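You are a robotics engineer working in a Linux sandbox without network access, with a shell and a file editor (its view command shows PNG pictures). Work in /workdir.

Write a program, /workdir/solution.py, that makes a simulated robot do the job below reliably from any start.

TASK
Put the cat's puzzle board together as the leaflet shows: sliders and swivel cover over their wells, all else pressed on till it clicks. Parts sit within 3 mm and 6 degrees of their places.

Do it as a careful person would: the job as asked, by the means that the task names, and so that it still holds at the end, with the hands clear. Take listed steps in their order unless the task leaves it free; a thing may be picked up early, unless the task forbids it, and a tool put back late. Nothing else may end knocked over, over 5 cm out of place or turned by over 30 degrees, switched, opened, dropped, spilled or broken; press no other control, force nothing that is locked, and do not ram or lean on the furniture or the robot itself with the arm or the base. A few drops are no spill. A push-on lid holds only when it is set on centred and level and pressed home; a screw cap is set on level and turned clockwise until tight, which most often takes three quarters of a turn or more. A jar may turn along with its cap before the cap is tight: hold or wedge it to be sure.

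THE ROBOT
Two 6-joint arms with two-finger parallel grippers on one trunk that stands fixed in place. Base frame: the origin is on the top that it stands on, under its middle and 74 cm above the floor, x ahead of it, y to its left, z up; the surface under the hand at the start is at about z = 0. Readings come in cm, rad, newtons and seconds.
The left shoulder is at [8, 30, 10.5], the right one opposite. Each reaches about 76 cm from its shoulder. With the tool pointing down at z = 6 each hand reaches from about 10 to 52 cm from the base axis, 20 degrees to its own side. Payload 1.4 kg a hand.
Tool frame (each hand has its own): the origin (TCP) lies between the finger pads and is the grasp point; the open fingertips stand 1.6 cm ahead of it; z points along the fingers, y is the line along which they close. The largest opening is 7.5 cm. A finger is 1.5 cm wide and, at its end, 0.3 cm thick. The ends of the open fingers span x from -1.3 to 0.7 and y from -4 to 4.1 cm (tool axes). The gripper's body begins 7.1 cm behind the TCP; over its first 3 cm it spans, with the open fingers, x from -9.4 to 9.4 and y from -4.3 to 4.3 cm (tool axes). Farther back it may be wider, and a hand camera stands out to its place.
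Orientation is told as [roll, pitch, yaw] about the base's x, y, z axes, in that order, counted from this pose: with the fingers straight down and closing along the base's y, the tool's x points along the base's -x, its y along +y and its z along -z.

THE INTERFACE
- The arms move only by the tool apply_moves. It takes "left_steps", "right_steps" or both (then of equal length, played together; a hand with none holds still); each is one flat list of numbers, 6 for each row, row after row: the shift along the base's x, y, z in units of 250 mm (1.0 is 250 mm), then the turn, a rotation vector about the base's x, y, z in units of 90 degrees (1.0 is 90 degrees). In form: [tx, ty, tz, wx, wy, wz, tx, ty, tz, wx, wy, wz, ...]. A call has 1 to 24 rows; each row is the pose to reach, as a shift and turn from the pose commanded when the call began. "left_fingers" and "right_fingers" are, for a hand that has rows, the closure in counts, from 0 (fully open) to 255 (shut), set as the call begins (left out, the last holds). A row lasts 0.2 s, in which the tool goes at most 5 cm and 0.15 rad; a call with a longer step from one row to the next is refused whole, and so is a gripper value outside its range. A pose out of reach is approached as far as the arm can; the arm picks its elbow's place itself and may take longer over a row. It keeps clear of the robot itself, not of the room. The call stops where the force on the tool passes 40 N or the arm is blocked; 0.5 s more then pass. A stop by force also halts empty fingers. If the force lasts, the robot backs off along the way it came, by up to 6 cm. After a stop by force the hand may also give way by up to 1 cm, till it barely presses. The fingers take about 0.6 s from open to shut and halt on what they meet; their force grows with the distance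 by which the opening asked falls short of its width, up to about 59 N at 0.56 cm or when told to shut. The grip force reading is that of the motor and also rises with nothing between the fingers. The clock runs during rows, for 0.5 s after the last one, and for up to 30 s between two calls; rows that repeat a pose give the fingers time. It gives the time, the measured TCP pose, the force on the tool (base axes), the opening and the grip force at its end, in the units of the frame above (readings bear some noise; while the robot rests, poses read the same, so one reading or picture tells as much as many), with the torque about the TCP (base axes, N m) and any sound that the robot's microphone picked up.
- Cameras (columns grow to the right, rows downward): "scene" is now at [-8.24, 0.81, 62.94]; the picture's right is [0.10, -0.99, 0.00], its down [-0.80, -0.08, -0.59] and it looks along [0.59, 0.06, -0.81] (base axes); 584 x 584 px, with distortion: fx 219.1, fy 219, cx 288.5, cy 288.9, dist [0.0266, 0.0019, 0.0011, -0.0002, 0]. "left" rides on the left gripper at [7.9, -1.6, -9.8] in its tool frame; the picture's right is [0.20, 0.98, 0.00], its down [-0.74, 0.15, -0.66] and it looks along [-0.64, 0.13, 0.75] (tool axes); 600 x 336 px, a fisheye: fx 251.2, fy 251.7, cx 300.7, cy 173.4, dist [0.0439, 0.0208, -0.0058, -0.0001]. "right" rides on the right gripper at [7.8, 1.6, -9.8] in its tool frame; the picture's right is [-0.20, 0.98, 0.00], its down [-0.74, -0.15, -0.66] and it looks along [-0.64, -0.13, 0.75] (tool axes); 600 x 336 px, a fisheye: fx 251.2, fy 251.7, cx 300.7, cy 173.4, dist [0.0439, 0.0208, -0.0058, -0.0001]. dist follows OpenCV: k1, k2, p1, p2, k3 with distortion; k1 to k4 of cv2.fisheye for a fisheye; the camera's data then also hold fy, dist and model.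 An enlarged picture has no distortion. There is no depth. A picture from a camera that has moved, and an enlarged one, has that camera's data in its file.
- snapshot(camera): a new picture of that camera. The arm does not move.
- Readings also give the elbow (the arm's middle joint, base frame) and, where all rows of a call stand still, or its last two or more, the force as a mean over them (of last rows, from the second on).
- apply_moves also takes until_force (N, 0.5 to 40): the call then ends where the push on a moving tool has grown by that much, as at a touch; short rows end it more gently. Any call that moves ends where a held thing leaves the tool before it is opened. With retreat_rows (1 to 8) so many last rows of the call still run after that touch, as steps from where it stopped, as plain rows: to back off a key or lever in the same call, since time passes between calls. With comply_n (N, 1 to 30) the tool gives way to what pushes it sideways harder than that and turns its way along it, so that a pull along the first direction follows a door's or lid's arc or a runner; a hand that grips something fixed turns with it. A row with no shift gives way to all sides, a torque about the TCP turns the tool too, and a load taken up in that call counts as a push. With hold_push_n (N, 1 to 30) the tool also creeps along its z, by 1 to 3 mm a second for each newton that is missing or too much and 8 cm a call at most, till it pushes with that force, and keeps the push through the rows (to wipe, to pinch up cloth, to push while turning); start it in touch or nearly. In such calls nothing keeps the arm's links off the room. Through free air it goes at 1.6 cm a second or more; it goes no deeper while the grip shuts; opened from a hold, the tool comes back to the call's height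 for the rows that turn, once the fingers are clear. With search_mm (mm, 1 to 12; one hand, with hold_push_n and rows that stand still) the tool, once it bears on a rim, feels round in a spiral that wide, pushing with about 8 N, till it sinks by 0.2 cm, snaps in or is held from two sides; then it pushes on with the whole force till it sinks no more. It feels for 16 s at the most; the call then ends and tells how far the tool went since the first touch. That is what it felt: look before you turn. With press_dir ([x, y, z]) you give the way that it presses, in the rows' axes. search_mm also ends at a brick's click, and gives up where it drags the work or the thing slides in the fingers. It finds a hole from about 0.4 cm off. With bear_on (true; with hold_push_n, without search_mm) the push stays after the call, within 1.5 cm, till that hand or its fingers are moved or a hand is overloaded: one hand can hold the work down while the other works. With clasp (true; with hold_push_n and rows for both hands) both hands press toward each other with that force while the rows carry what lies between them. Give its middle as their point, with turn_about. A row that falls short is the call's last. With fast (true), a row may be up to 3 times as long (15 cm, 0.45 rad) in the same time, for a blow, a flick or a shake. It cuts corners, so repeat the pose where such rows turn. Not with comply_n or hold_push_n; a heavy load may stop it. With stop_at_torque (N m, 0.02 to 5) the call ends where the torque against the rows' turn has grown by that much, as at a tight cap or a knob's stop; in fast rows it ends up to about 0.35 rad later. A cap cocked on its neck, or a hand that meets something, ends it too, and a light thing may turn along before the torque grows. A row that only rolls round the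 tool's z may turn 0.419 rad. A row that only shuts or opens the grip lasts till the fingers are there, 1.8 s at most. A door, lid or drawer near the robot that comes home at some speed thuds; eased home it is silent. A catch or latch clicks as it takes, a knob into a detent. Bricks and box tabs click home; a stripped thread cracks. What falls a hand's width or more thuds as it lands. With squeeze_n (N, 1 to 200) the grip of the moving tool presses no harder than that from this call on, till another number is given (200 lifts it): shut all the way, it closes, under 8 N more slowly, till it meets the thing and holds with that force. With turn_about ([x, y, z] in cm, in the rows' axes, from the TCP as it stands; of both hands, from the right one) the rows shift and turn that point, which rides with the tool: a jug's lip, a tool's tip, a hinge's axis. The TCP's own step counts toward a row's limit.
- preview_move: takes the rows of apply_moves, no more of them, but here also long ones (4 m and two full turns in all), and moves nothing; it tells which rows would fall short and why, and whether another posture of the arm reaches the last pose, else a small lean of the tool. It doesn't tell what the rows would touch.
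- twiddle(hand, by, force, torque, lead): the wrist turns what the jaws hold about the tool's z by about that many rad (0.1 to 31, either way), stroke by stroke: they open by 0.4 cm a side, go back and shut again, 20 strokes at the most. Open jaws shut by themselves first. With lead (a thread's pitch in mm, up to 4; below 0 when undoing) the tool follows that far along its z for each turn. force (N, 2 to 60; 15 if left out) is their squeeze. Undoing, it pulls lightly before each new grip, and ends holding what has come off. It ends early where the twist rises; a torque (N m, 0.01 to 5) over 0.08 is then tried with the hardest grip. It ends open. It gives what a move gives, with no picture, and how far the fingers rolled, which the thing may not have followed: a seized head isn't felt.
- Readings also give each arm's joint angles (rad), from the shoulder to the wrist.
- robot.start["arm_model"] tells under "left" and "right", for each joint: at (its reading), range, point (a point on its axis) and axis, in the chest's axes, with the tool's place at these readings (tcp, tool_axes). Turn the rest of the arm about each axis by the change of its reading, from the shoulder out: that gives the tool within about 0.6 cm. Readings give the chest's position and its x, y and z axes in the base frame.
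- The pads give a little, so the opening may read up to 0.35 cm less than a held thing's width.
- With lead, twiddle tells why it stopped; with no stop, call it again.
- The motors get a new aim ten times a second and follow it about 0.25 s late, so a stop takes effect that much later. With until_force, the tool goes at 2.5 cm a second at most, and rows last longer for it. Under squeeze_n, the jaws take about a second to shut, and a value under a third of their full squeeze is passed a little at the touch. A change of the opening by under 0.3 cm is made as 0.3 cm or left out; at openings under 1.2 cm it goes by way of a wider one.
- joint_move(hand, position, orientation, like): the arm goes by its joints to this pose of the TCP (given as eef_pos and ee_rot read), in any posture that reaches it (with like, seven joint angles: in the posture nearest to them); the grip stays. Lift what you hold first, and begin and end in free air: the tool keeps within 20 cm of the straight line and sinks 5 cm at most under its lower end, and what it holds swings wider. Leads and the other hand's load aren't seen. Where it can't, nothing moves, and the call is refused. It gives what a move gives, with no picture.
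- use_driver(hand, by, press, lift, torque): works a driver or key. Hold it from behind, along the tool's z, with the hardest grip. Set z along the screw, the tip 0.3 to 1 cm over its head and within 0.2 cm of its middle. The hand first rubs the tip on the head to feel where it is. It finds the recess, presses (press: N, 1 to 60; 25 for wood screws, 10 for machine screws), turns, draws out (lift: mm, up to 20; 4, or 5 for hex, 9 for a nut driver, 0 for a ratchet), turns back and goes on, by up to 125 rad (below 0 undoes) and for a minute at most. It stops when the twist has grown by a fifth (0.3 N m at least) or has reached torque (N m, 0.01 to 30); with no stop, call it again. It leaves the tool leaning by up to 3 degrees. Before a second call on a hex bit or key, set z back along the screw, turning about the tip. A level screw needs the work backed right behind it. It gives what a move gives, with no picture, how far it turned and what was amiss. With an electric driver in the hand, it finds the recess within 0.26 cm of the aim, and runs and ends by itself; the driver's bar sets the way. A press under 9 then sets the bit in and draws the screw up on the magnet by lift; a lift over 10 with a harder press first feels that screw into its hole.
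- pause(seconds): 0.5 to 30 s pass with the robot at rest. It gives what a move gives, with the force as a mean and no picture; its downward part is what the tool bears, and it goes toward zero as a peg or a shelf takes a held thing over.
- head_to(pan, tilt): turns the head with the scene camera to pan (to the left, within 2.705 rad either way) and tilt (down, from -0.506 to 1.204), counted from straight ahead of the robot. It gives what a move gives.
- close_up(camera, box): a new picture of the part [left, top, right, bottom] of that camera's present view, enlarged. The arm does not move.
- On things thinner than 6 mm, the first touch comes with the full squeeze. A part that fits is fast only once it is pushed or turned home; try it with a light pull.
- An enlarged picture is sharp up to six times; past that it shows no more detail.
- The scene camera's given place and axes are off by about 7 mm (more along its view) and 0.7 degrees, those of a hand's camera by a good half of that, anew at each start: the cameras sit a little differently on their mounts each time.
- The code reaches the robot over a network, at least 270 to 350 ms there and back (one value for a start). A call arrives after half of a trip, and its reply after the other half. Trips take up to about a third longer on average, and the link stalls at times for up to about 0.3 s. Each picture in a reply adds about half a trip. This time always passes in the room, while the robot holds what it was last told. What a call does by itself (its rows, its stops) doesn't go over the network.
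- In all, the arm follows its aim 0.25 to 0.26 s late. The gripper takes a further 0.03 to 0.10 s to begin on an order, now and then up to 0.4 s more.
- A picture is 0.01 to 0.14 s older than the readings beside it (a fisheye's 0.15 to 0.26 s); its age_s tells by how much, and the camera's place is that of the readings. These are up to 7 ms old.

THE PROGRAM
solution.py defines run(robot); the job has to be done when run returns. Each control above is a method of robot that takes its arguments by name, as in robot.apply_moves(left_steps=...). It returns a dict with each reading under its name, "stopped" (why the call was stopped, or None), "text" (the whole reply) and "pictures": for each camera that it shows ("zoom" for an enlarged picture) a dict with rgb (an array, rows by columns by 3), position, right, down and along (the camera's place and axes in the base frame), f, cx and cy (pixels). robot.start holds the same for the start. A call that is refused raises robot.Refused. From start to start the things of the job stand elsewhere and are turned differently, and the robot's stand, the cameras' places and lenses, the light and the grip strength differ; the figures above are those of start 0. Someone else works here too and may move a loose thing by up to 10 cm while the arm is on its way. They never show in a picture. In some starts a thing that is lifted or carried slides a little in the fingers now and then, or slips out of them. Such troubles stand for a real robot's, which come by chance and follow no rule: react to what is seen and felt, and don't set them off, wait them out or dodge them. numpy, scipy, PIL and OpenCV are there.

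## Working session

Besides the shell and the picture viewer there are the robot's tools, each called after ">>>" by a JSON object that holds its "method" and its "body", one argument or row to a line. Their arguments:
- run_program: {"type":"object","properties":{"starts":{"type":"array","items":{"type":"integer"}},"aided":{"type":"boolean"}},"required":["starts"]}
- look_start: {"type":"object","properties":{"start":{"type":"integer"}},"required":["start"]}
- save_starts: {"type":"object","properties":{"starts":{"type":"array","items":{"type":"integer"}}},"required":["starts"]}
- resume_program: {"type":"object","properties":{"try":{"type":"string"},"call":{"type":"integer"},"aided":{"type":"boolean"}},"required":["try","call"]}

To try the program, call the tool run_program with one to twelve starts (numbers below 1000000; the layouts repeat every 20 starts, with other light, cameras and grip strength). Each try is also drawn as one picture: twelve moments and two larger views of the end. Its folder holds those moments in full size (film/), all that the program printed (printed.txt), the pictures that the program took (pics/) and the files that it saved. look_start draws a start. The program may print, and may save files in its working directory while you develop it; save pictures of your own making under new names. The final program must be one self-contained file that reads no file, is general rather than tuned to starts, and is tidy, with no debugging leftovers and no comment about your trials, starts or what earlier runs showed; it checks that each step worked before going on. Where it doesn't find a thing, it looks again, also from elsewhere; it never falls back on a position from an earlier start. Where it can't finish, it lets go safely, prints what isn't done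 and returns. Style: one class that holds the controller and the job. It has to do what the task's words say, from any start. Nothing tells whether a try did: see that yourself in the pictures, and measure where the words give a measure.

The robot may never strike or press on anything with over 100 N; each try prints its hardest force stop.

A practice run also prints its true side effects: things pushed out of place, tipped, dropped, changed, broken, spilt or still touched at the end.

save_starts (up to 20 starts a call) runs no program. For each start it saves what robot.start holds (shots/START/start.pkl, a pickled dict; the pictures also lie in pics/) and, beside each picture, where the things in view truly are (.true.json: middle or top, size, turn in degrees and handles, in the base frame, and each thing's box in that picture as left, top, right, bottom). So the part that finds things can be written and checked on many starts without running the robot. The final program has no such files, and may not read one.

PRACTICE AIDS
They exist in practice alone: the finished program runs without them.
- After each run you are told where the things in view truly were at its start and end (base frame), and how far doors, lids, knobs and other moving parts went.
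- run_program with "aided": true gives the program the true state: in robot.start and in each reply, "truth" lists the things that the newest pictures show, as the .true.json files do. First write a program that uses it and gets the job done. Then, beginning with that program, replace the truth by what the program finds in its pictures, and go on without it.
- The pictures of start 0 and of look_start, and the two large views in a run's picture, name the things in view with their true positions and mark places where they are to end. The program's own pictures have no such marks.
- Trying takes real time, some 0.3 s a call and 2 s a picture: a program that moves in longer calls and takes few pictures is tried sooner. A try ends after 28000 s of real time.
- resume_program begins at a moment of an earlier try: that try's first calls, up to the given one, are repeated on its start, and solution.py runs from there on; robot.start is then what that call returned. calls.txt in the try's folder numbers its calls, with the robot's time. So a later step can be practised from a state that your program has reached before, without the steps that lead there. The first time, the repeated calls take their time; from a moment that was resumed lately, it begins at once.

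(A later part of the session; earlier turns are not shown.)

```bash
cd /workdir && sed -n 1,470p src/f_job.py
```

```text
# ---------------------------------------------------------------- the controller and the job

ROW_UNITS = np.array([25, 25, 25, 90 * DEG, 90 * DEG, 90 * DEG])
PARKED, TUCKED = np.array([1.8, 0.05, 1.55, 1.42, 0, 0]), np.array([0, 0.1, 1.4, 1.2, 0, 0])
# The spread of an arm's errors: its foot's pose, its joints' zeros, its camera's pose on the hand.
ERRORS = np.r_[0.7, 0.7, 0.5, 0.012, 0.012, 0.015, np.full(6, 0.025), np.full(3, 0.35), np.full(3, 0.007)]
STIFFNESS = np.array([4e4, 4e4, 4e4, 4e3, 4e3, 4e3])  # The joints', in N cm a radian.
HOVER, TRIES = 4.5, 14


class PuzzleJob:
    """Finds the parts, turns them upright where need be, and seats them on the base."""

    def __init__(self, robot):
        self.robot, self.steps, self.loose = robot, leaflet_steps(), []
        self.base = self.leaflet = self.scene = None
        self.step, self.gains = self.steps[0], {}
        self.arms, self.boards, self.misses, self.fumbles = [], [], [], []
        for hand in ("left", "right"):
            self.arms.append(Record(hand=hand, build=build_of(robot.start, hand), errors=np.zeros(18), held=None,
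                                    cov=np.diag(ERRORS ** 2), base=None, parked=False, calibrated=False))
        self.note(robot.start)
        for arm in self.arms:
            arm.lens = view_of(robot.start["pictures"][arm.hand])
            arm.mount = inv(forward(arm.build, arm.q)) @ arm.lens.T
            camera = arm.mount[:3, 3]
            arm.bulk = np.vstack([skin(PALM, 2.4), skin(HEEL, 2.4), camera + [1.3, 0, -1.5] + box(*[-1.5, 1.5] * 3),
                                  np.linspace([1.5, 0, -10], camera + [0, 0, -2], 4)])
        self.finger = skin(finger_shape(0), 1.3)

    # ---- moving

    def note(self, reply):
        for arm in self.arms:
            R = Rotation.from_euler("xyz", reply[arm.hand + "_ee_rot"]).as_matrix() @ DOWN
            arm.q = inverse(arm.build, pose(R, reply[arm.hand + "_eef_pos"]))
            arm.opening = reply[arm.hand + "_gripper_width"]
        return reply

    def listen(self, reply):
        heard = " ".join(line for line in reply["text"].splitlines() if line.startswith("heard"))
        self.step.clicked |= "snap" in heard or "click" in heard
        return reply

    def tool(self, arm, errors=None):
        return flawed(arm.build, arm.errors if errors is None else errors, arm.q)

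    def joints(self, arm, tools):
        return inverse(arm.build, inv(footing(arm.build, arm.errors)) @ tools) - arm.errors[6:12]

    def send(self, arm, rows, opening=None, **options):
        """Plays rows (twists from where the hand is), and sets the fingers' opening as they begin."""
        if opening is not None:
            options[arm.hand + "_fingers"] = int(np.clip(255 * (1 - opening / 7.5), 0, 255))
        options[arm.hand + "_steps"] = (np.asarray(rows) / ROW_UNITS).ravel().tolist()
        arm.parked = False
        reply = self.note(self.listen(self.robot.apply_moves(**options)))
        if arm.held and arm.opening < arm.held.width - 0.6:
            name, arm.held = arm.held.kind.name, None
            raise RuntimeError(f"the {name} slipped out")
        return reply

    def follow(self, arm, path, opening=None):
        """Goes through joint angles, a row each; being stopped on the way is a setback."""
        path = np.vstack([path, path[-1]])
        for chunk in np.array_split(path, -(-len(path) // 22)):
            rows = twist_to(forward(arm.build, arm.q), forward(arm.build, chunk))
            steps = np.linalg.norm(np.diff(rows, axis=0, prepend=0).reshape(-1, 2, 3), axis=2)
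            reply = self.send(arm, rows, opening, fast=bool((steps > [4.9, 0.148]).any()))
            if reply["stopped"]:
                raise RuntimeError(f"the {arm.hand} arm was stopped: {reply['stopped']}")

    def line(self, arm, T, pace=1.2, aim_first=False, **options):
        """Takes the tool straight to a pose, at a pace in cm a row; with aim_first, all but its height early."""
        twist = twist_to(forward(arm.build, arm.q), forward(arm.build, self.joints(arm, T)))
        count = int(min(max(np.linalg.norm(twist[:3]) / pace, np.linalg.norm(twist[3:]) / 0.08), 20)) + 1
        rows = np.outer(np.r_[np.arange(1, count + 1) / count, 1], twist)
        if aim_first and np.linalg.norm(twist[3:]) < 0.1 and np.linalg.norm(twist[:2]) < 1:
            rows[:, [0, 1, 3, 4, 5]] = twist[[0, 1, 3, 4, 5]]
            rows = np.vstack([rows[0] * [1, 1, 0.4, 1, 1, 1], rows])
        return self.send(arm, rows, **options)

    def grip(self, arm, opening):
        self.send(arm, np.zeros((1, 6)), opening)

    def push(self, arm, forces, deepest):
        """Bears straight down with growing forces, till a click or a depth, and eases off again.

        The aim is set off by as much as the joints give under the load; else the tool would drift sideways.
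        """
        J = twist_to(forward(arm.build, arm.q), forward(arm.build, arm.q + 1e-4 * np.eye(6))).T / 1e-4
        give, start, aim, sunk = J @ (J[2] / STIFFNESS), self.tool(arm), np.zeros(6), 0.0
        for force in forces:
            before, aim = aim, -force * give - [0, 0, sunk, 0, 0, 0]
            reply = self.send(arm, np.outer([0.25, 0.5, 0.75, 1, 1], aim - before))
            log("push", force, tw(start, self.tool(arm)), reply[arm.hand + "_force"], arm.opening)  #D
            if reply["stopped"]:
                return
            sunk = max((start - self.tool(arm))[2, 3], 0)
            if self.step.clicked or sunk > deepest:
                break
        self.send(arm, np.outer([0.5, 1], -aim))

    def rise(self, arm, height):
        """Lifts the hand, straight up as far as the joints allow, else by the shoulder."""
        T = shift(height * Z) @ self.tool(arm)
        if self.leeway(arm, self.joints(arm, T)) < 0:
            T = flawed(arm.build, arm.errors, self.raised(arm, arm.q, height))
        self.line(arm, T)

    def raised(self, arm, q, height):
        reach = np.linalg.norm((forward(arm.build, q)[:3, 3] - arm.build.foot)[:2])
        return q - [0, min(height / reach, 0.5), 0, 0, 0, 0]

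    def spaced(self, arm, corners):
        """Joint angles along the lines through the corners, a row apart and easing at each corner."""
        path, pace = [], np.array([3.0, 0.12] if arm.held else [4.2, 0.13])
        for a, b in zip(corners, corners[1:]):
            tools = forward(arm.build, np.linspace(a, b, 9))
            rate = np.linalg.norm(twist_to(tools[:-1], tools[1:]).reshape(-1, 2, 3), axis=2) / pace
            count = int(8 * rate.max()) + 1
            marks = np.cumsum(np.r_[0.4, np.ones(count), 0.4])
            path.append(a + np.outer(marks / marks[-1], b - a))
        return np.vstack(path)

    def travel(self, arm, goal, opening=None):
        """Goes to joint angles, with the other arm out of the way."""
        self.park(self.arms[arm is self.arms[0]])
        self.route(arm, goal, opening)

    def route(self, arm, goal, opening):
        """Goes to joint angles by the first of several routes that keeps clear, else by the clearest."""
        points = self.hand_points(arm, max(arm.opening, opening or 0))
        if arm.held:
            points = np.vstack([points, apply(arm.held.T, arm.held.kind.skin[::3])])
        ends, solids, routes = np.array([arm.q, goal]), self.fixtures(arm) + self.solids(self.loose), []
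        tucked = [q * [1, 0, 0, 0, 0, 1] + TUCKED for q in ends]
        for height, detour in ((0, []), (4, []), (9, []), (7, tucked)):
            lifted = [self.raised(arm, q, height) for q in ends]
            path = self.spaced(arm, [arm.q, lifted[0], *detour, lifted[1], goal] if height else ends)
            room = gap(apply(flawed(arm.build, arm.errors, path), points), solids).min(1)
            room = np.minimum(room, elbow_room(arm.build, path, points) + 1.2)
            from_end = np.minimum(np.arange(len(path)), np.arange(len(path))[::-1])
            routes.append(((room - np.minimum(0.6 + 0.5 * from_end, 2.2)).min(), path))
            if routes[-1][0] > 0:
                break
        log("travel", arm.hand, [round(r[0], 1) for r in routes], len(path))  #D
        arm.base = None
        self.follow(arm, max(routes, key=lambda route: route[0])[1], opening)

    def park(self, arm):
        if not arm.parked:
            self.route(arm, PARKED * [arm.build.side, 1, 1, 1, 1, 1], 7.5)
            arm.parked = True

    # ---- what is in the way

    def solids(self, parts):
        return [(part.kind.shape, part.T) for part in parts]

    def seated(self):
        return [(step.kind.shape, self.base @ step.end) for step in self.steps if step.done]

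    def ground(self):
        return [] if self.base is None else [(BASE, self.base)] + [(BOARD, T) for T in self.boards]

    def fixtures(self, arm):
        posts = [(POST, shift(p)) for p in [np.zeros(3)] + [other.build.foot for other in self.arms]]
        return posts + self.ground() + self.seated() + ([] if self.leaflet is None else [(LEAFLET, self.leaflet)])

    def hand_points(self, arm, opening):
        return np.vstack([self.finger + np.outer(np.sign(self.finger[:, 1] + 1e-9), [0, opening / 2, 0]),
                          self.finger[self.finger[:, 1] == 0] - [0, opening / 2, 0], arm.bulk])

    def leeway(self, arm, q):
        """How far joint angles are from the joints' limits, and the elbow from being straight."""
        low, high = arm.build.limits.T
        return np.minimum(np.minimum(q - low, high - q).min(-1), (q[..., 2] - 0.5) / 3)

    def effort(self, arm, tools, opening, loose, hover=HOVER, margin=0.25):
        """How awkward tool poses are (inf: not possible), and the poses, raised till the fingertips are clear."""
        shape, tools = tools.shape[:-2], tools.reshape(-1, 4, 4).copy()
        lean = np.arccos(np.clip(-tools[:, 2, 2], -1, 1))
        cost = np.where(lean < 66 * DEG, (lean / (45 * DEG)) ** 2, np.inf)
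        points, fixtures = self.hand_points(arm, opening), self.fixtures(arm)
        for height in (hover, 0):
            k = np.flatnonzero(cost < np.inf)
            if len(k):
                q = self.joints(arm, shift(height * Z) @ tools[k])
                room = self.leeway(arm, q)
                cost[k] += np.where(room > 0.015, 50 * np.minimum(room - 0.13, 0) ** 2 + 0.04 * q[:, 5] ** 2, np.inf)
                folded = (room > 0.015) & (q[:, 2] > 1.9)
                room = elbow_room(arm.build, q[folded], points)
                cost[k[folded]] += np.where(room > -0.4, 0.4 * np.minimum(room - 2.2, 0) ** 2, np.inf)
        k = np.flatnonzero(cost < np.inf)
        if len(k):
            wanted = margin + np.minimum(0.06 * (1.6 - points[:, 2]), 0.55)
            lift = np.clip(margin - gap(apply(tools[k], points[points[:, 2] > 1.5]), fixtures, 1).min(1), 0, 0.7)
            tools[k, 2, 3] += lift
            cloud = apply(tools[k], points)
            lack = (wanted - gap(cloud, fixtures, margin + 1)).max(1)
            unsure = loose + [(FRINGE, T) for T in self.boards]
            crowding = np.maximum(wanted + 0.15 - gap(cloud, unsure, margin + 1, table=False), 0).max(1)
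            cost[k] += np.where(lack > 0.12, np.inf, 0.5 * lift + np.maximum(lack + 0.4, 0) + 6 * crowding)
        return cost.reshape(shape), tools.reshape(shape + (4, 4))

    def shunned(self, tools):
        """The extra effort of tool poses that are like one in which something went wrong."""
        cost = 0.0
        for tool in self.fumbles:
            alike = 3 * (np.abs(tools[..., :3, 1] @ tool[:3, 1]) > 0.9) + 1.5 * (tools[..., :3, 2] @ tool[:3, 2] > 0.98)
            cost = cost + alike * (np.linalg.norm((tools - tool)[..., :2, 3], axis=-1) < 3)
        return cost

    # ---- seeing

    def picture(self, camera, lens=None, points=None):
        """A view from a camera; given its whole view (lens) and points, an enlarged view of these."""
        if lens is None:
            picture = self.listen(self.robot.snapshot(camera=camera))["pictures"][camera]
        else:
            size, uv = np.array(lens.image.shape[1::-1]), pixels(lens, points)
            low, high = np.clip(uv.min(0), 0, size), np.clip(uv.max(0), 0, size)
            half = np.clip((high - low).max() / 2, 45, size.min() / 2)
            centre = np.clip((low + high) / 2, half, size - half)
            frame = [int(edge) for edge in np.r_[centre - half, centre + half]]
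            picture = self.listen(self.robot.close_up(camera=camera, box=frame))["pictures"]["zoom"]
        return Record(pic=DEV.pic, **vars(view_of(picture, self.gains.get(camera, 1.0))))  #D
        return view_of(picture, self.gains.get(camera, 1.0))

    def balance(self, camera, view, base):
        """Takes the camera's white balance from the base's top."""
        points = apply(base, grid((-15, 15), (-3, 4), 0, 1).reshape(-1, 3))
        white = np.median(sample(view.image, pixels(view, points[in_sight(view, points, ())])), 0)
        view.image *= white.mean() / white
        self.gains[camera] = self.gains.get(camera, 1.0) * white.mean() / white

    def eye(self, arm, errors=None):
        errors = arm.errors if errors is None else errors
        return self.tool(arm, errors) @ arm.mount @ moved(np.eye(4), errors[12:])

    def hand_view(self, arm, point=None, radius=0.0):
        """A view from the hand's camera, whole or enlarged round a point."""
        arm.lens.T = self.eye(arm)
        if point is None:
            view = self.picture(arm.hand)
        else:
            view = self.picture(arm.hand, arm.lens, point + circle(radius, n=8) @ arm.lens.T[:3, :3].T)
        arm.q = inverse(arm.build, view.T @ inv(arm.mount))
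        view.T, view.slack = self.eye(arm), 0.1
        return view

    def in_front(self, arm):
        """What the hand's camera has before it: the fingers, the palm and what they hold."""
        tool = self.tool(arm)
        held = [(arm.held.kind.shape, tool @ arm.held.T, 0.35)] if arm.held else []
        return [(finger_shape(arm.opening), tool, 0.12), (PALM, tool, 0.2)] + held

    def locate(self, arm, view, shape, T, cov, others, carried=False, rough=False, least=0.6):
        """Fits a thing in a hand's view, and learns from the surprise how the arm errs."""
        def appears(errors):
            place = self.tool(arm, errors) @ inv(self.tool(arm)) @ T if carried else T
            return view.T @ inv(self.eye(arm, errors)) @ place

        J = np.column_stack([twist_to(T, appears(arm.errors + step)) for step in 1e-4 * np.eye(18)]) / 1e-4
        cov = cov + J @ (arm.cov + np.diag(np.r_[np.zeros(6), np.full(6, 0.003), np.zeros(6)] ** 2)) @ J.T
        found = fit(view, shape, T, cov, others, count=260)
        for k, doubt in enumerate([np.zeros(6)] + (doubts(cov) if rough else [])):
            if found.match < 0.8 or rough and k == 0:
                second = fit(view, shape, T, cov, others, rough_fit(view, shape, moved(T, doubt), cov, others), 0.6, 260)
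                found = max(found, fit(view, shape, T, cov, others, second.T, 0.4, 260), key=lambda f: f.match)
        found.ok = found.match > least
        keep(view, [(shape, found.T)], others, (shape.colour, T, cov, found, arm.q, arm.hand, carried))  #D
        log("locate", arm.hand, shape.colour, "match %.2f share %.2f" % (found.match, found.share), "surprise", tw(T, found.T))  #D
        found.moved = arm.calibrated and np.linalg.norm((found.T - T)[:2, 3]) > 0.55
        if found.match > (0.7 if shape is BASE else 0.8) and not found.moved:
            stiff, link = np.linalg.inv(cov), arm.cov @ J.T
            arm.errors = arm.errors + link @ stiff @ twist_to(T, found.T)
            arm.cov = arm.cov - link @ (stiff - stiff @ found.cov @ stiff) @ link.T + np.diag((0.004 * ERRORS) ** 2)
            found.T, view.T = self.eye(arm) @ inv(view.T) @ found.T, self.eye(arm)
        return found

    def fit_base(self, arm, view, hiding=(), rough=False):
        others = self.in_front(arm) + [(*s, 0.25) for s in self.seated() + self.solids(self.loose) + list(hiding)]
        return self.locate(arm, view, BASE, self.base, spread([0.04, 0.04, 0.01], [0.03, 0.03, 0.1]), others,
                           rough=rough, least=0.7 if rough else 0.6)

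    def base_seen(self, arm, hiding=()):
        """The base's pose as the hand sees it from where it is.

        From close by, too little of the base may show; then a look from higher up at the same place stands in.
        """
        found = self.fit_base(arm, self.hand_view(arm), hiding)
        if not found.ok and arm.base is None:
            tool = self.tool(arm)
            self.rise(arm, HOVER)
            found = self.fit_base(arm, self.hand_view(arm), hiding)
            if not found.ok:
                raise RuntimeError("the base isn't seen where it was")
            self.line(arm, tool, 0.8)
        if found.ok:
            arm.base, self.base = found.T, levelled(found.T, BASE_TOP) if found.moved else self.base
        return arm.base

    def look_at(self, arm, point, heading=0.0):
        """Brings the hand's camera over a point, if it can, with its wrist turned near a heading."""
        toward = np.arctan2(*(point - arm.build.foot)[1::-1])
        spins = np.arange(-90, 91, 30) * DEG
        R = (about(Z, toward) @ about(Y, np.arange(-60, 11, 10) * DEG))[:, None] @ about(Z, spins) @ DOWN
        tools = pose(R, point - R @ [0.5, 0, 10.5])
        cost, tools = self.effort(arm, tools, 6.0, self.solids(self.loose), 0, 2.0)
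        cost += (spins - heading) ** 2
        if cost.min() < np.inf:
            self.travel(arm, self.joints(arm, tools.reshape(-1, 4, 4)[cost.argmin()]), 6.0)
        return cost.min() < np.inf

    def calibrate(self, arm):
        """Learns the arm's errors from views of the base, and its camera's place from the fingers."""
        if arm.calibrated:
            return
        good = 0
        for u, v, heading in ((5, 0, 0), (9, 2, 1.2), (2, -3, -1.2), (11, -4, 0), (0, 0, 0.6), (7, 3, -0.6)):
            if good == 3 or not self.look_at(arm, apply(self.base, [[-u * arm.build.side, v, 0]])[0], heading):
                continue
            view = self.hand_view(arm)
            if arm.hand not in self.gains:
                self.balance(arm.hand, view, self.base)
            for _ in range(2 - good):
                self.locate(arm, view, finger_shape(arm.opening, False), self.tool(arm), spread(0.03, 0.1),
                            [(solid([box(-9, 2, -9, 9, -8, -3.6)]), self.tool(arm), 0)], True, True, 0.5)
            found = self.fit_base(arm, view, rough=True)
            if found.ok:
                self.balance(arm.hand, view, found.T)
                good += 1
        log("errors", arm.hand, (arm.errors / ERRORS).round(1))  #D
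        if good < 2:
            raise RuntimeError(f"the {arm.hand} hand doesn't find the base")
        arm.calibrated = True

    def scene_view(self, ys, xs=(8, 60)):
        view = self.picture("scene", self.scene.lens, box(*xs, *ys, 0, 5))
        view.T, view.slack = self.scene.fix @ view.T, 0.5
        return view

    def find_base(self):
        """Parks the arms and finds the base from the head's camera; at first sight it shows how that camera errs.

        Gives an enlarged view of the base, and the solids with which the arms hide things.
        """
        for arm in self.arms:
            self.park(arm)
        hidden = [part for arm in self.arms for part in links(arm.build, arm.q) + self.in_front(arm)]
        lens = self.picture("scene")
        first, fix = self.scene is None, np.eye(4) if self.scene is None else self.scene.fix
        lens.T = fix @ lens.T
        self.scene = Record(lens=lens, fix=fix)
        T, _ = sweep(overhead(lens, hidden, BASE_TOP), "white", outline(17, 11.8), (18, 50), (-24, 24),
                     np.arange(-120, -59, 3) * DEG)
        if first:
            self.balance("scene", lens, T)
        view = self.scene_view(T[1, 3] + np.array([-22, 22]), T[0, 3] + np.array([-16, 16]))
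        cov = spread(1.0, [1, 1, 3]) if first else spread([0.6, 0.6, 0.02], [0.05, 0.05, 3])
        others = hidden + [(shape, T @ inv(self.base) @ S, 0.5) for shape, S in self.seated()]
        found = fit(view, BASE, T, cov, others, rough_fit(view, BASE, T, cov, others), 0.6)
        found = fit(view, BASE, T, cov, others, found.T, 0.2)
        log("base", "match %.2f" % found.match, None if first else tw(self.base, found.T))  #D
        if found.match < 0.6:
            if first:
                self.scene, self.gains = None, {}
                self.robot.head_to(pan=0.2 * np.sin(self.steps[0].tries), tilt=0.95)
            raise RuntimeError("the base isn't found")
        self.base = levelled(found.T, BASE_TOP)
        if first:
            self.scene.fix = self.base @ inv(found.T)
            lens.T, view.T = self.scene.fix @ lens.T, self.scene.fix @ view.T
        return view, hidden

    def survey(self):
        """Looks over the table from the head's camera."""
        middle, hidden = self.find_base()
        (x, y), others = self.base[:2, 3], hidden + [(BASE, self.base, 0.6)]
        self.leaflet = shift(-0.5 * X) @ sweep(overhead(self.scene.lens, others, 0), "white", [(0, 21), (0, -21)],
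                                               (x + 11, 68), (y - 20, y + 20), np.arange(-12, 13, 1.5) * DEG)[0]
        sides = [self.scene_view(sorted([y + 12 * side, 62 * side])) for side in (1, -1)]
        others.append((LEAFLET, self.leaflet, 0.5))
        self.boards = [sweep(overhead(view, others, BOARD_TOP), "wood", outline(12, 10), (20, 50),
                             sorted([y + 24 * side, y + 45 * side]), np.arange(-9, 10) * DEG)[0]
                       for view, side in zip(sides, (1, -1))]
        for view in [middle] + sides:
            self.scan(view, hidden)

    def scan(self, view, hidden):
        """Brings the list of loose parts up to date with what a view shows."""
        needed = [step.kind for step in self.steps if not step.done]
        kinds = list({kind.name: kind for kind in needed}.values())
        others = hidden + [(LEAFLET, self.leaflet, 0.3)] + [(*s, 0.4) for s in self.seated()]
        parts = [old for old in self.loose if in_sight(view, apply(old.T, old.kind.skin), others).mean() < 0.8]
        fresh = find_parts(view, kinds, others, self.ground(), self.loose)
        keep(view, self.solids(fresh), others, ("scan", [k.name for k in kinds], self.ground()))  #D
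        log("scan", *[f"\n    {p.kind.name} {middle_of(p.kind.shape, p.T).round(1)} tilt {angle(p.T[:3, 2], Z) / DEG:.0f} m{p.match:.2f} sh{p.share:.2f} sc{p.score:.2f} ld{p.lead:.2f} {p.checks} {versus(self, p)}" for p in fresh])  #D
        for part in parts + fresh:
            part.trust = part.score * (0.5 + 0.5 * part.share) - 0.25 * self.missed(part.kind, part.at)
        self.loose = []
        for part in sorted(parts + fresh, key=lambda p: -p.trust):
            same = [other for other in self.loose if other.kind is part.kind]
            if len(same) < sum(kind is part.kind for kind in needed) \
                    and all(np.linalg.norm(other.at - part.at) > 1.5 for other in same):
                self.loose.append(part)

    def of_kind(self, kind, near):
        return sorted((part for part in self.loose if part.kind is kind), key=lambda p: np.linalg.norm(p.at - near))

    def missed(self, kind, point):
        """How often a close look at a point has failed to lead to a part of a kind."""
        return sum(other is kind and np.linalg.norm(at - point) < 2 for other, at in self.misses)

    def visit(self, point, heading=0.0):
        """Brings the nearest hand's camera that can get there over a point; gives its arm."""
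        for arm in sorted(self.arms, key=lambda arm: np.linalg.norm(point - arm.build.foot) + 10 * arm.parked):
            self.calibrate(arm)
            if self.look_at(arm, point, heading):
                return arm
        raise RuntimeError("a place is out of the hands' sight")

    def inspect(self, kind, point):
        """The part of a kind near a point, as a hand's camera shows it from two or three sides; or None."""
        self.misses.append((kind, point))
        for look, heading in enumerate(np.roll([1.05, -1.05, 0], 1 - self.missed(kind, point))):
            arm = self.visit(point, heading)
            for radius in (kind.shape.radius + 5, 0):
                self.scan(self.hand_view(arm, point if radius else None, radius), self.in_front(arm))
                near = [part for part in self.of_kind(kind, point) if np.linalg.norm(part.at - point) < 3]
                if near:
                    break
            else:
                return None
            point = near[0].at
            if look and near[0].lead > 0.07:
                break
        self.misses.pop()
        return near[0]

    def search(self, kind):
        """Looks for a part that isn't on the list: from the head, then from the hands."""
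        self.survey()
        for side in (1, -1):
            for x, y in ((15, 45), (30, 50), (46, 44), (46, 26), (28, 32), (18, 14), (38, 5)):
                if not self.of_kind(kind, Z):
                    arm = self.visit(np.array([x, y * side, 1.0]))
                    self.scan(self.hand_view(arm), self.in_front(arm))
        if not self.of_kind(kind, Z):
            raise RuntimeError(f"no {kind.name} is found")

    # ---- planning

    def holds(self, kind, T, loose, slants=1, tip=False):
        """For each arm and hold, the effort of having a part at T, and the tool's best pose and slant for that."""
        if not kind.order and abs(T[2, 2]) < 0.999:
            level = unit(np.cross(Z, T[:3, 2]))
            T = pose(np.c_[np.cross(level, T[:3, 2]), level, T[:3, 2]], T[:3, 3])
        grasps = (T @ kind.grasps[:, :, None] @ SLANTS[:slants]).reshape(len(kind.grasps), -1, 4, 4)
        grasps, slant = tipped(kind, T, grasps) if tip else grasps, np.arange(grasps.shape[1]) % slants
        cost, tools = map(np.array, zip(*(self.effort(arm, grasps, kind.opening, loose) for arm in self.arms)))
        cost += 4.0 * (slant > 0) + self.shunned(grasps)
        best = cost.argmin(-1)
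        tools = np.take_along_axis(tools, best[..., None, None, None], 2)[:, :, 0]
        return Record(cost=cost.min(-1), tools=tools, slant=SLANTS[slant[best]])
```

```bash
cd /workdir && sed -n 471,900p src/f_job.py; cat build.sh
```

```text
    def free_spots(self, kind, near, loose):
        """A few level places with room all round, where a part may be set down."""
        spots = grid((18, 50), (self.boards[1][1, 3] - 8, self.boards[0][1, 3] + 8), 0, 2.0).reshape(-1, 3)
        rim = spots[:, None] + np.vstack([circle(r, n=12) for r in np.array([0.5, 1]) * (kind.shape.radius + 0.8)])
        tops = np.zeros(rim.shape[:2])
        for shape, T in self.ground():
            tops[distance(shape, apply(inv(T), rim + 0.4 * Z), 1) < 0] = T[2, 3]
        spots[:, 2] = tops[:, 0]
        solids = loose + [(LEAFLET, self.leaflet), (BASE, self.base)] + self.seated()
        room = gap(spots + 1.5 * Z, solids, 12, table=False) - kind.shape.radius
        level = (np.ptp(tops, axis=1) == 0) & (spots[:, 2] < BASE_TOP)
        room = np.where(level & (np.linalg.norm(spots, axis=1) > 25), room, -1)
        merit, chosen = np.minimum(room, 6) - 0.05 * np.linalg.norm(spots - near, axis=1), []
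        for k in np.argsort(-merit):
            if room[k] > 1.5 and len(chosen) < 14 and all(np.linalg.norm(spots[k] - c) > 7 for c in chosen):
                chosen.append(spots[k])
        return chosen

    def stopovers(self, kind, spot):
        """Poses in which a part may be set down at a spot: upright, or lying with its top toward an arm."""
        turns = about(Z, np.arange(0, 360 / kind.order, 30) * DEG) if kind.order else [np.eye(3)]
        if not kind.order:
            foot = min((arm.build.foot for arm in self.arms), key=lambda p: np.linalg.norm(p - spot))
            lying = kind.rests[1]
            toward = np.arctan2(*(foot - spot)[1::-1]) - np.arctan2(lying[1, 2], lying[0, 2])
            turns = [*turns, *about(Z, toward + np.array([0, 1, -1])) @ lying]
        return [pose(R, spot - R @ kind.shape.middle * [1, 1, 0] - Z * (kind.shape.points @ R[2]).min()) for R in turns]

    def plan(self, part, seat):
        """The first move of the easiest way to seat a part: its effort, arm, tool pose, slant and stopover."""
        kind, loose = part.kind, self.solids(other for other in self.loose if other is not part)
        drop = (settle(kind, part.T, -Z, self.ground()) - part.T)[:3, 3]
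        sag = shift(drop * (abs(drop[2]) < 0.6))
        log("sag", drop[2].round(2), part.at, versus(self, part))  #D
        here, there = self.holds(kind, sag @ part.T, loose, len(SLANTS)), self.holds(kind, seat, loose)
        first = here.cost + [[0.5 * arm.parked] for arm in self.arms]
        last = np.where(-there.tools[..., 2, 2] < np.cos(42 * DEG), np.inf, 2 * there.cost)
        total, stops = (first + last)[None], [None]
        if total.min() > 3.5:
            stops += [T for spot in self.free_spots(kind, part.at, loose) for T in self.stopovers(kind, spot)]
        if stops[1:]:
            up = np.array([self.holds(kind, T, loose).cost for T in stops[1:]])
            down = np.array([cost if kind.order or T[2, 2] < 0.999 else self.holds(kind, T, loose, tip=True).cost
                             for T, cost in zip(stops[1:], up)])
            onward, between = 2.5 + (up + last).min((1, 2)), 2.5 + (up[:, None] + down).min((2, 3))
            for _ in range(2):
                onward = np.minimum(onward, (between + onward).min(1))
            total = np.vstack([total, first + down + onward[:, None, None]])
        stop, hand, hold = np.unravel_index(total.argmin(), total.shape)
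        log("plan", kind.name, "direct %.1f best %.1f" % (total[0].min(), total.min()), hand, "pick %.1f (%.1f %.1f)" % (here.cost[hand, hold], first.min(), last.min()), "lean %.0f" % (angle(here.tools[hand, hold, :3, 2], -Z) / DEG), None if not stop else (stops[stop][:3, 3].round(0), round(stops[stop][2, 2], 1)))  #D
        # The hand that has just looked errs alike in seeing and in reaching; the other one goes by the ground.
        seen = np.eye(4) if self.arms[hand].parked else inv(sag)
        return Record(effort=total.min(), arm=self.arms[hand], place=seen @ sag @ part.T,
                      tool=seen @ here.tools[hand, hold], slant=here.slant[hand, hold], stopover=stops[stop])

    # ---- handling

    def pick(self, part, move):
        """Takes a part as planned, after a last look at it from just above."""
        arm, tool, kind, opening = move.arm, move.tool, part.kind, part.kind.opening
        self.travel(arm, self.joints(arm, shift(HOVER * Z) @ tool), opening)
        view = self.hand_view(arm, part.at, kind.shape.radius + 1.5)
        self.loose = [other for other in self.loose if other is not part]
        others = self.in_front(arm) + [(*s, 0.15) for s in self.seated() + self.solids(self.loose)]
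        cov = part.cov + spread([0.15, 0.15, 0.08], 1)
        found = self.locate(arm, view, kind.shape, move.place, cov, others, least=0.5)
        self.misses.append((kind, part.at))
        if not found.ok:
            raise RuntimeError(f"the {kind.name} isn't where it was")
        # One view tells little of a small part's distance, so the part is kept near its known height.
        ray, rise = found.T[:3, 3] - view.T[:3, 3], middle_of(kind.shape, found.T)[2] - middle_of(kind.shape, move.place)[2]
        found.T = shift(ray / ray[2] * (np.clip(rise, -0.15, 0.2) - rise)) @ found.T
        tool = shift((apply(found.T, [kind.point]) - apply(move.place, [kind.point]))[0]) @ tool
        for height, pace in ((1.5, 0.5), (0, 0.4)):
            reply = self.line(arm, shift(height * Z) @ tool, pace, until_force=22)
            log("at grasp", tw(tool, self.tool(arm)), reply["stopped"], reply[arm.hand + "_force"])  #D
            if (self.tool(arm) - tool)[2, 3] > height + 0.6:
                keep(self.hand_view(arm), [(kind.shape, found.T)], [], ("held up", self.tool(arm), self.boards))  #D
                raise RuntimeError(f"the fingers are held up above the {kind.name}")
        self.grip(arm, 0)
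        log("gripped", kind.name, arm.opening)  #D
        if abs(arm.opening + 0.1 - kind.width) > 0.4:
            self.grip(arm, max(opening, arm.opening + 0.5))
            raise RuntimeError(f"the fingers didn't close on the {kind.name}")
        self.misses.pop()
        self.fumbles = [other for other in self.fumbles if np.linalg.norm(other[:2, 3] - part.at[:2]) > 4]
        arm.held = Record(kind=kind, T=move.slant @ inv(self.tool(arm)) @ found.T, width=arm.opening, match=0.0)
        self.rise(arm, HOVER)
        self.check_hold(arm)

    def check_hold(self, arm, hiding=()):
        """Measures how the part sits in the fingers; tells whether it was seen.

        The part is taken to sit much as before, unless the picture bears out another pose clearly better.
        """
        held, shape = arm.held, arm.held.kind.shape
        view = self.hand_view(arm, middle_of(shape, self.tool(arm) @ held.T), shape.radius + 1.2)
        tool, others = self.tool(arm), self.in_front(arm)[:2] + list(hiding)
        best = Record(match=0.0)
        if held.match:
            best = fit(view, shape, tool @ held.T, spread(0.05, 0.7), others, reach=0.15, count=260)
            best.T = inv(tool) @ best.T
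            keep(view, [(shape, tool @ best.T)], others, ("hold", tool @ held.T, best))  #D
            log("hold", "m%.2f" % best.match, tw(held.T, best.T))  #D
        for shifts, turns in (([0.25, 0.12, 0.25], [3, 4, 4]), ([0.7, 0.15, 0.7], [5, 15, 8])):
            if best.match < max(held.match - 0.1, 0.6):
                tool = self.tool(arm)
                found = self.locate(arm, view, shape, tool @ held.T, recast(tool[:3, :3], spread(shifts, turns)),
                                    others, True)
                if found.match > best.match + 0.08:
                    best = Record(match=found.match, T=inv(self.tool(arm)) @ found.T)
        if best.match > 0.5:
            held.T, held.match = best.T, best.match
        return best.match > 0.5

    def carrying(self, arm, T, height=3.0, tip=True):
        """The effort of lowering the held part, from a height, to each pose as good as T; and the tool's poses."""
        kind, tools = arm.held.kind, T @ arm.held.kind.turns @ inv(arm.held.T)
        tools = tipped(kind, T, tools) if tip else tools
        cost, _ = self.effort(arm, tools, kind.width + 0.7, self.solids(self.loose), height, 0.05)
        return cost + self.shunned(tools), tools

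    def carry(self, arm, T, height, tip):
        """Carries the held part to above a pose, turned as is easiest."""
        cost, tools = self.carrying(arm, T, height, tip)
        if cost.min() == np.inf:
            raise RuntimeError(f"the {arm.held.kind.name} can't be set down as it is held")
        self.travel(arm, self.joints(arm, shift(height * Z) @ tools[cost.argmin()]))

    def release(self, arm):
        arm.held = None
        self.grip(arm, arm.opening + 1.2)
        self.rise(arm, HOVER + 1)

    def set_down(self, arm, T):
        """Sets the held part down at a stopover."""
        kind = arm.held.kind
        self.carry(arm, T, 3.0, True)
        self.check_hold(arm)
        T = nearest_twin(kind, T, self.tool(arm) @ arm.held.T)
        goal = tipped(kind, T, T @ inv(arm.held.T))
        self.line(arm, shift(Z) @ goal, 0.5, until_force=25)
        reply = self.line(arm, shift(-0.3 * Z) @ goal, 0.25, True, until_force=15)
        log("set down", tw(goal, self.tool(arm)), "lean %.0f tip %.0f" % (angle(goal[:3, 2], -Z) / DEG, angle((goal @ arm.held.T)[:3, 2], T[:3, 2]) / DEG), reply["stopped"], reply[arm.hand + "_force"])  #D
        self.release(arm)
        self.loose.append(Record(kind=kind, T=T, at=middle_of(kind.shape, T), cov=spread(0.3, 3), sights=[],
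                                 score=1.5, share=1.0, lead=0.0))

    def seat_seen(self, arm, step):
        """Measures the held part and its seat, and gives the seat's pose, turned like the part."""
        base = self.base_seen(arm)
        before = self.eye(arm)
        if not self.check_hold(arm, masking(base)):
            raise RuntimeError(f"the {step.kind.name} isn't seen in the fingers")
        part = self.tool(arm) @ arm.held.T
        seat = nearest_twin(step.kind, self.eye(arm) @ inv(before) @ base @ step.seat, part)
        if apart(step.kind, seat, part) > 12 * DEG:
            raise RuntimeError(f"the {step.kind.name} has turned in the fingers")
        log("off", tw(seat, part), "in base", middle_of(step.kind.shape, inv(base) @ part).round(2))  #D
        return seat

    def insert(self, arm, step):
        """Lowers the held part into its seat, lifting and aiming anew while it hangs on an edge."""
        kind, held = step.kind, arm.held
        self.carry(arm, self.base @ step.seat, kind.entry + 2.5, False)
        step.clicked = step.stuck = False
        for dither in np.vstack([np.zeros((2, 3)), circle(0.11, n=4)]):
            for height in (kind.entry + 1.1, kind.entry + 0.35):
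                goal = shift(height * Z + dither) @ self.seat_seen(arm, step) @ inv(held.T)
                self.line(arm, goal, 0.5, until_force=25)
                if (self.tool(arm) - goal)[2, 3] > 0.8:
                    raise RuntimeError(f"something is in the way of the {kind.name}")
            seat = self.seat_seen(arm, step)
            reply = self.line(arm, shift(dither - 0.1 * Z) @ seat @ inv(held.T), 0.3, True, until_force=24)
            log("lowered", tw(seat, self.tool(arm) @ held.T), reply[arm.hand + "_force"])  #D
            seat = self.seat_seen(arm, step)
            if step.clicked or self.engaged(step, step.seat @ inv(seat) @ self.tool(arm) @ held.T):
                step.leads = 2
                if step.clicks and not step.clicked and (kind is PEG or angle(self.tool(arm)[:3, 2], -Z) < 25 * DEG):
                    self.push(arm, (13, 19, 24) if kind is PEG else (18,), kind.proud + 0.5)
                return self.release(arm)
            self.line(arm, shift((kind.entry + 1.8) * Z) @ seat @ inv(held.T))
        raise RuntimeError(f"the {kind.name} doesn't go into its seat")

    def way_point(self, step, point):
        """The nearest point of a part's way from its seat to its end; in the base's frame."""
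        ends = step.seat[:3, 3], step.end[:3, 3]
        return np.clip(point, np.minimum(*ends) - 2.2 * X * (step.kind is SLIDER), np.maximum(*ends))

    def engaged(self, step, T):
        """Whether a part, at a pose in the base's frame, is down in its seat or on its way to its end."""
        off = T[:3, 3] - self.way_point(step, T[:3, 3])
        highest = max(min(0.45 * step.kind.entry, 0.5), step.kind.proud + 0.35)
        steepest = (8 if step.kind is PEG else 4.5) * DEG
        return np.linalg.norm(off[:2]) < 0.3 and off[2] < highest and angle(T[:3, 2], Z) < steepest

    def measure(self, arm, kind, place):
        """Where a part sits that should be at a place on the base; both in the base's frame."""
        base = self.base_seen(arm, [(kind.shape, self.base @ place)])
        view = self.hand_view(arm, middle_of(kind.shape, base @ place), kind.shape.radius + 1.5)
        others = self.in_front(arm) + [(shape, base @ inv(self.base) @ T, 0.15) for shape, T in self.seated()]
        others += masking(base)
        play = [0.08, 0.08, kind.proud / 2] if kind.proud else [0.25, 0.25, 0.05]
        found = fit(view, kind.shape, base @ shift(kind.proud / 2 * Z) @ place, spread(play, [0.5, 0.5, 4]), others, count=260)
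        askew = fit(view, kind.shape, base @ place, spread(0.35, 5), others, count=260)
        log("   askew m%.2f" % askew.match, tw(place, inv(base) @ askew.T), "level m%.2f" % found.match)  #D
        if askew.match > found.match + 0.14 and not (kind is SLIDER and place[0, 3] < BAY - 1):
            found = askew
        keep(view, [(kind.shape, found.T)], others, ("measure", base @ place, found, base))  #D
        log("measure", kind.name, "m%.2f" % found.match, tw(place, inv(base) @ found.T))  #D
        if found.match < 0.5:
            raise RuntimeError(f"the {kind.name} isn't seen on its seat")
        return inv(base) @ found.T

    def approach(self, tools, opening, handicap, height=3.0):
        """Brings a hand over the easiest of several ways (columns) through tool poses in the base's frame."""
        loose, tools = self.solids(self.loose), self.base @ tools
        cost = np.array([self.effort(arm, tools, opening, loose, height)[0].sum(0) + arm.parked for arm in self.arms])
        cost += handicap + self.shunned(tools[0])
        log("approach", cost.min(1))  #D
        if cost.min() == np.inf:
            raise RuntimeError("a seated part is out of reach")
        hand, way = np.unravel_index(cost.argmin(), cost.shape)
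        arm = self.arms[hand]
        self.calibrate(arm)
        self.travel(arm, self.joints(arm, shift(height * Z) @ tools[0, way]))
        self.grip(arm, opening)
        return arm, way

    def slide(self, kind, T, end):
        """Pushes a part by its knob, between loosely closed fingers; gives where it then sits."""
        twist = twist_to(T, nearest_twin(kind, end, T))
        knobs = apply(moved(T, np.outer(np.linspace(0, 1, 21), twist)), [kind.point])[:, 0]
        knobs[:, 2] = kind.point[2]
        length, gape = np.linalg.norm(knobs[-1] - knobs[0]), kind.width + 0.5
        along = (knobs[-1] - knobs[0]) / length
        spins = np.arctan2(along[1], along[0]) + np.outer([1, -1], np.arange(60, 121, 15) * DEG).ravel()
        R = (about(Z, spins)[:, None] @ DOWN @ about(Y, np.arange(-40, 41, 10) * DEG)).reshape(-1, 3, 3)
        tools, square = pose(R, knobs[:, None] - R @ PAD), np.abs(R[:, :, 1] @ along)
        arm, k = self.approach(tools[[0, -1]], gape + 1, 8 * (1 - square))
        base = self.base_seen(arm, [(kind.shape, self.base @ T)])
        self.line(arm, base @ tools[0, k])
        self.grip(arm, gape)
        slack = shift(along * (arm.opening - kind.width) / 2 / square[k])
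        for stage in (2, 5, 12, 20) if length > 2 else (20,):
            goal = base @ slack @ tools[stage, k]
            reply = self.line(arm, goal, 0.5, until_force=12)
            log("slid", tw(goal, self.tool(arm)), reply[arm.hand + "_force"])  #D
            if np.linalg.norm(twist_to(goal, self.tool(arm))[:2]) > 0.45:
                self.line(arm, shift(0.6 * (self.tool(arm) - goal)[:3, 3]) @ self.tool(arm))
                self.release(arm)
                raise RuntimeError(f"the {kind.name} is jammed")
        self.release(arm)
        return self.measure(arm, kind, nearest_twin(kind, end, T))

    def press(self, step, T, attempt):
        """Presses a part, now at T, from above with the fingertips, harder and harder till it clicks."""
        kind, crown = step.kind, step.kind.crown
        proud = np.clip((T - step.seat)[2, 3], 0.1, 0.1 + kind.proud)
        R = (about(Z, np.arange(0, 360, 20) * DEG)[:, None] @ DOWN @ about(Y, crown.leans)).reshape(-1, 3, 3)
        tips = [0.05, 0, 1.6] - crown.flat * np.outer(np.clip(5 * R[:, 2, 0], -0.6, 0.6), X)
        top = crown.height * (T[:3, 2] if kind is PEG else Z) + proud * Z
        tools = step.seat @ pose(R, top - np.einsum("nij,nj->ni", R, tips))
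        heading = (0, 2, -2)[attempt % 3] * R[:, 0, 1] * R[:, 1, 1]
        arm, k = self.approach(tools[None], crown.opening, 3 * R[:, 2, 0] ** 2 + heading, 2.5 + crown.sunk)
        for above in (1.2, 0.3):
            goal = self.base_seen(arm, [(kind.shape, self.base @ step.seat)]) @ tools[k]
            self.line(arm, shift(above * Z) @ goal, 0.5, True)
        self.line(arm, goal, 0.3)
        self.push(arm, (25, 55) if attempt else (20, 27, 33, 38, 46), 0.9 + proud + crown.sunk / 2)
        self.send(arm, np.outer(np.linspace(0.1, 1, 10), [0, 0, 3.5 + crown.sunk, 0, 0, 0]), 0 if crown.sunk else None)
        return arm

    # ---- the job

    def advance(self, step):
        """Makes one move toward a step's end."""
        if step.leads:
            step.leads -= 1
            return self.finish(step, self.examine(step, *self.find_base()))
        kind, seat = step.kind, self.base @ step.seat
        if not self.of_kind(kind, Z):
            self.search(kind)
        part = max(self.of_kind(kind, Z), key=lambda p: p.score + p.T[2, 2] - 0.6 * self.missed(kind, p.at)
                   - 0.02 * np.linalg.norm(p.at - seat[:3, 3]) + 3 * (distance(BASE, apply(inv(self.base), [p.at]))[0] < 3))
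        part = self.inspect(kind, part.at)
        if part is None:
            return
        T, at = inv(self.base) @ part.T, apply(inv(self.base), [part.at])[0]
        place = pose(swing(T[:3, 2], Z) @ T[:3, :3] if kind is COVER else np.eye(3), self.way_point(step, at))
        if np.linalg.norm(middle_of(kind.shape, place) - at) < 1.3:
            with suppress(RuntimeError):
                T = self.measure(self.visit(part.at), kind, place)
        if self.engaged(step, T) and not step.stuck:
            return self.finish(step, T)
        move = self.plan(part, seat)
        if move.effort == np.inf:
            self.misses.append((kind, part.at))
            raise RuntimeError(f"there is no way to take the {kind.name}")
        arm = move.arm
        self.calibrate(arm)
        self.pick(part, move)
        if move.stopover is not None:
            return self.set_down(arm, move.stopover)
        self.insert(arm, step)
        if step.clicks and step.clicked: self.measure(arm, kind, step.seat)  #D
        self.finish(step, step.seat if step.clicked and step.clicks else self.measure(arm, kind, step.seat))

    def astray(self, step, T):
        """How far a part's grip point, at a pose in the base's frame, is to the side of where it should end."""
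        return np.linalg.norm((apply(T, [step.kind.point]) - apply(step.end, [step.kind.point]))[0, :2])

    def finish(self, step, T):
        """Takes a part that is in its seat to its end: presses it home, or slides it over its well."""
        kind = step.kind
        for attempt in range(5):
            step.leads = 2 * self.engaged(step, T)
            if not step.leads:
                raise RuntimeError(f"the {kind.name} isn't down in its seat")
            at = middle_of(kind.shape, self.base @ T)
            self.loose = [part for part in self.loose if np.linalg.norm(part.at - at) > 1.5]
            home = step.clicked or attempt > 2 and (T - step.end)[2, 3] < 0.1
            if home if step.clicks else self.astray(step, T) < 0.16:
                log("DONE", kind.name)  #D
                step.done, self.fumbles = True, []
                return
            if step.clicks:
                arm = self.press(step, T, attempt)
                T = step.seat if step.clicked else self.measure(arm, kind, step.seat)
            else:
                T = self.slide(kind, T, step.end)
        if step.clicks and not step.clicked:
            step.leads, step.stuck = 0, True
        raise RuntimeError(f"the {kind.name} doesn't get to its end")

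    def examine(self, step, view, hidden):
        """Where a part sits that was put in its seat: by the head's view if that shows it home, else from close by."""
        kind, place = step.kind, step.end
        others = hidden + masking(self.base) + [(*s, 0.15) for s in self.seated()]
        for guess in step.trail:
            found = fit(view, kind.shape, self.base @ guess, spread([0.3, 0.3, 0.05], [1, 1, 3]), others)
            log("examine", kind.name, "m%.2f sh%.2f" % (found.match, found.share), tw(self.base @ step.end, found.T))  #D
            if found.match > 0.7 and found.share > 0.25:
                place = levelled(inv(self.base) @ found.T, step.end[2, 3])
                keep(view, [(kind.shape, found.T)], others, ("review", found))  #D
                if self.astray(step, place) < 0.16 and (step.clicked or not step.clicks):
                    return place
                break
        return self.measure(self.visit(middle_of(kind.shape, self.base @ place), step.tries % 3 - 1), kind, place)

    def review(self):
        """Looks over the whole board, and takes up again the steps whose parts have got out of place."""
        view, hidden = self.find_base()
        for step in self.steps:
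            step.done = False
            T = self.examine(step, view, hidden)
            step.done = self.engaged(step, T) and (step.clicks or self.astray(step, T) < 0.2)

    def recover(self):
        """Frees the hands after a setback: they rise, and what they hold is set down at a free spot."""
        for arm in self.arms:
            if not arm.parked:
                self.rise(arm, HOVER)
            if arm.held:
                kind, tool = arm.held.kind, self.tool(arm)
                spots = self.free_spots(kind, tool[:3, 3], self.solids(self.loose))
                stops = [T for spot in spots for T in self.stopovers(kind, spot)]
                costs = [self.carrying(arm, T)[0].min() + 0.02 * np.linalg.norm((T - tool)[:3, 3]) + (T[2, 2] < 0.9)
                         for T in stops]
                if min(costs, default=np.inf) < np.inf:
                    self.set_down(arm, stops[np.argmin(costs)])
                    continue
                spot = min(spots, key=lambda spot: np.linalg.norm(spot - tool[:3, 3]), default=tool[:3, 3])
                self.line(arm, shift((spot - tool[:3, 3]) * [1, 1, 0]) @ tool, 2.0)
                self.line(arm, shift(-tool[2, 3] * Z) @ self.tool(arm), 0.5, until_force=15)
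                self.release(arm)

    def run(self):
        """Works through the steps till all are done and reviewed, or till one has had too many tries."""
        upset, reviews = True, 0
        while True:
            self.step = next((step for step in self.steps if not step.done), self.step)
            self.step.tries, reviews = self.step.tries + (not self.step.done), reviews + self.step.done
            if self.step.tries > TRIES or reviews > 4:
                break
            try:
                if upset:
                    self.recover()
                    self.survey()
                if not self.step.done:
                    self.advance(self.step)
                else:
                    self.review()
                    if all(step.done for step in self.steps):
                        break
                upset = False
            except (RuntimeError, self.robot.Refused) as setback:
                log("SETBACK", setback); print("setback", setback)  #D
                self.fumbles += [self.tool(arm) for arm in self.arms if not arm.parked]
                upset = True
                DEV.setbacks += 1  #D
                if DEV.setbacks > DEV.most: break  #D
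        self.withdraw()

    def withdraw(self):
        """Lets go, takes the hands clear and tells what is left undone."""
        for _ in range(3):
            try:
                self.recover()
                for arm in self.arms:
                    self.park(arm)
                break
            except (RuntimeError, self.robot.Refused) as setback:
                print("while withdrawing:", setback)
        undone = [step.kind.name for step in self.steps if not step.done]
        print("not done: " + ", ".join(undone) if undone else "the puzzle board is together")


def run(robot):
    robot = dev(robot)  #D
    try:  #D
        job = PuzzleJob(robot); job.steps = [job.steps[k] for k in DEV.steps]; job.run()  #D
    except Exception:  #D
        import traceback; log(traceback.format_exc()); print(traceback.format_exc()[-600:])  #D
    return  #D
    PuzzleJob(robot).run()
#!/bin/bash
# ./build.sh        -> development solution.py;   ./build.sh final -> final one
cd /workdir
if [ "$1" = final ]; then cat src/[a-f]_*.py | grep -v '#D$' | python3 -c "import sys,re;print(re.sub(r'\n{4,}','\n\n\n',sys.stdin.read()),end='')" > solution.py
else cat src/[a-f]_*.py src/z_dev.py > solution.py; fi
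python3 -m py_compile solution.py && wc -l solution.py
```

```bash
cd /workdir && for s in 7 16 10 11 12 14 15 17; do grep "\] push " runs/020_start$s/log.txt; done | python3 -c "
import sys,re,numpy as np
rows=[]
for l in sys.stdin:
    n=re.findall(r'-?\d+\.?\d*(?:e-?\d+)?',l.split('push')[1])
    rows.append([float(x) for x in n])
r=np.array(rows)
for f in sorted(set(r[:,0])):
    a=r[r[:,0]==f]; print(f,len(a),'lat mm med/max',np.median(np.hypot(a[:,1],a[:,2])).round(1),np.hypot(a[:,1],a[:,2]).max().round(1),'dz',np.median(a[:,3]).round(1),'Fz med/max',np.median(a[:,9]).round(1),a[:,9].max().round(1),'Flat',np.median(np.hypot(a[:,7],a[:,8])).round(1))
"
```

```text
13.0 24 lat mm med/max 0.4 1.5 dz -2.8 Fz med/max 15.3 22.8 Flat 1.9
18.0 43 lat mm med/max 0.7 1.6 dz -2.2 Fz med/max 16.2 20.5 Flat 2.4
19.0 14 lat mm med/max 0.7 1.8 dz -5.8 Fz med/max 21.0 24.4 Flat 3.2
20.0 33 lat mm med/max 0.8 1.8 dz -2.9 Fz med/max 20.3 23.4 Flat 3.0
24.0 1 lat mm med/max 1.7 1.7 dz -7.9 Fz med/max 25.4 25.4 Flat 2.8
27.0 17 lat mm med/max 1.4 3.4 dz -5.7 Fz med/max 23.9 26.6 Flat 1.2
33.0 3 lat mm med/max 2.9 3.7 dz -10.9 Fz med/max 35.5 36.1 Flat 4.3
```

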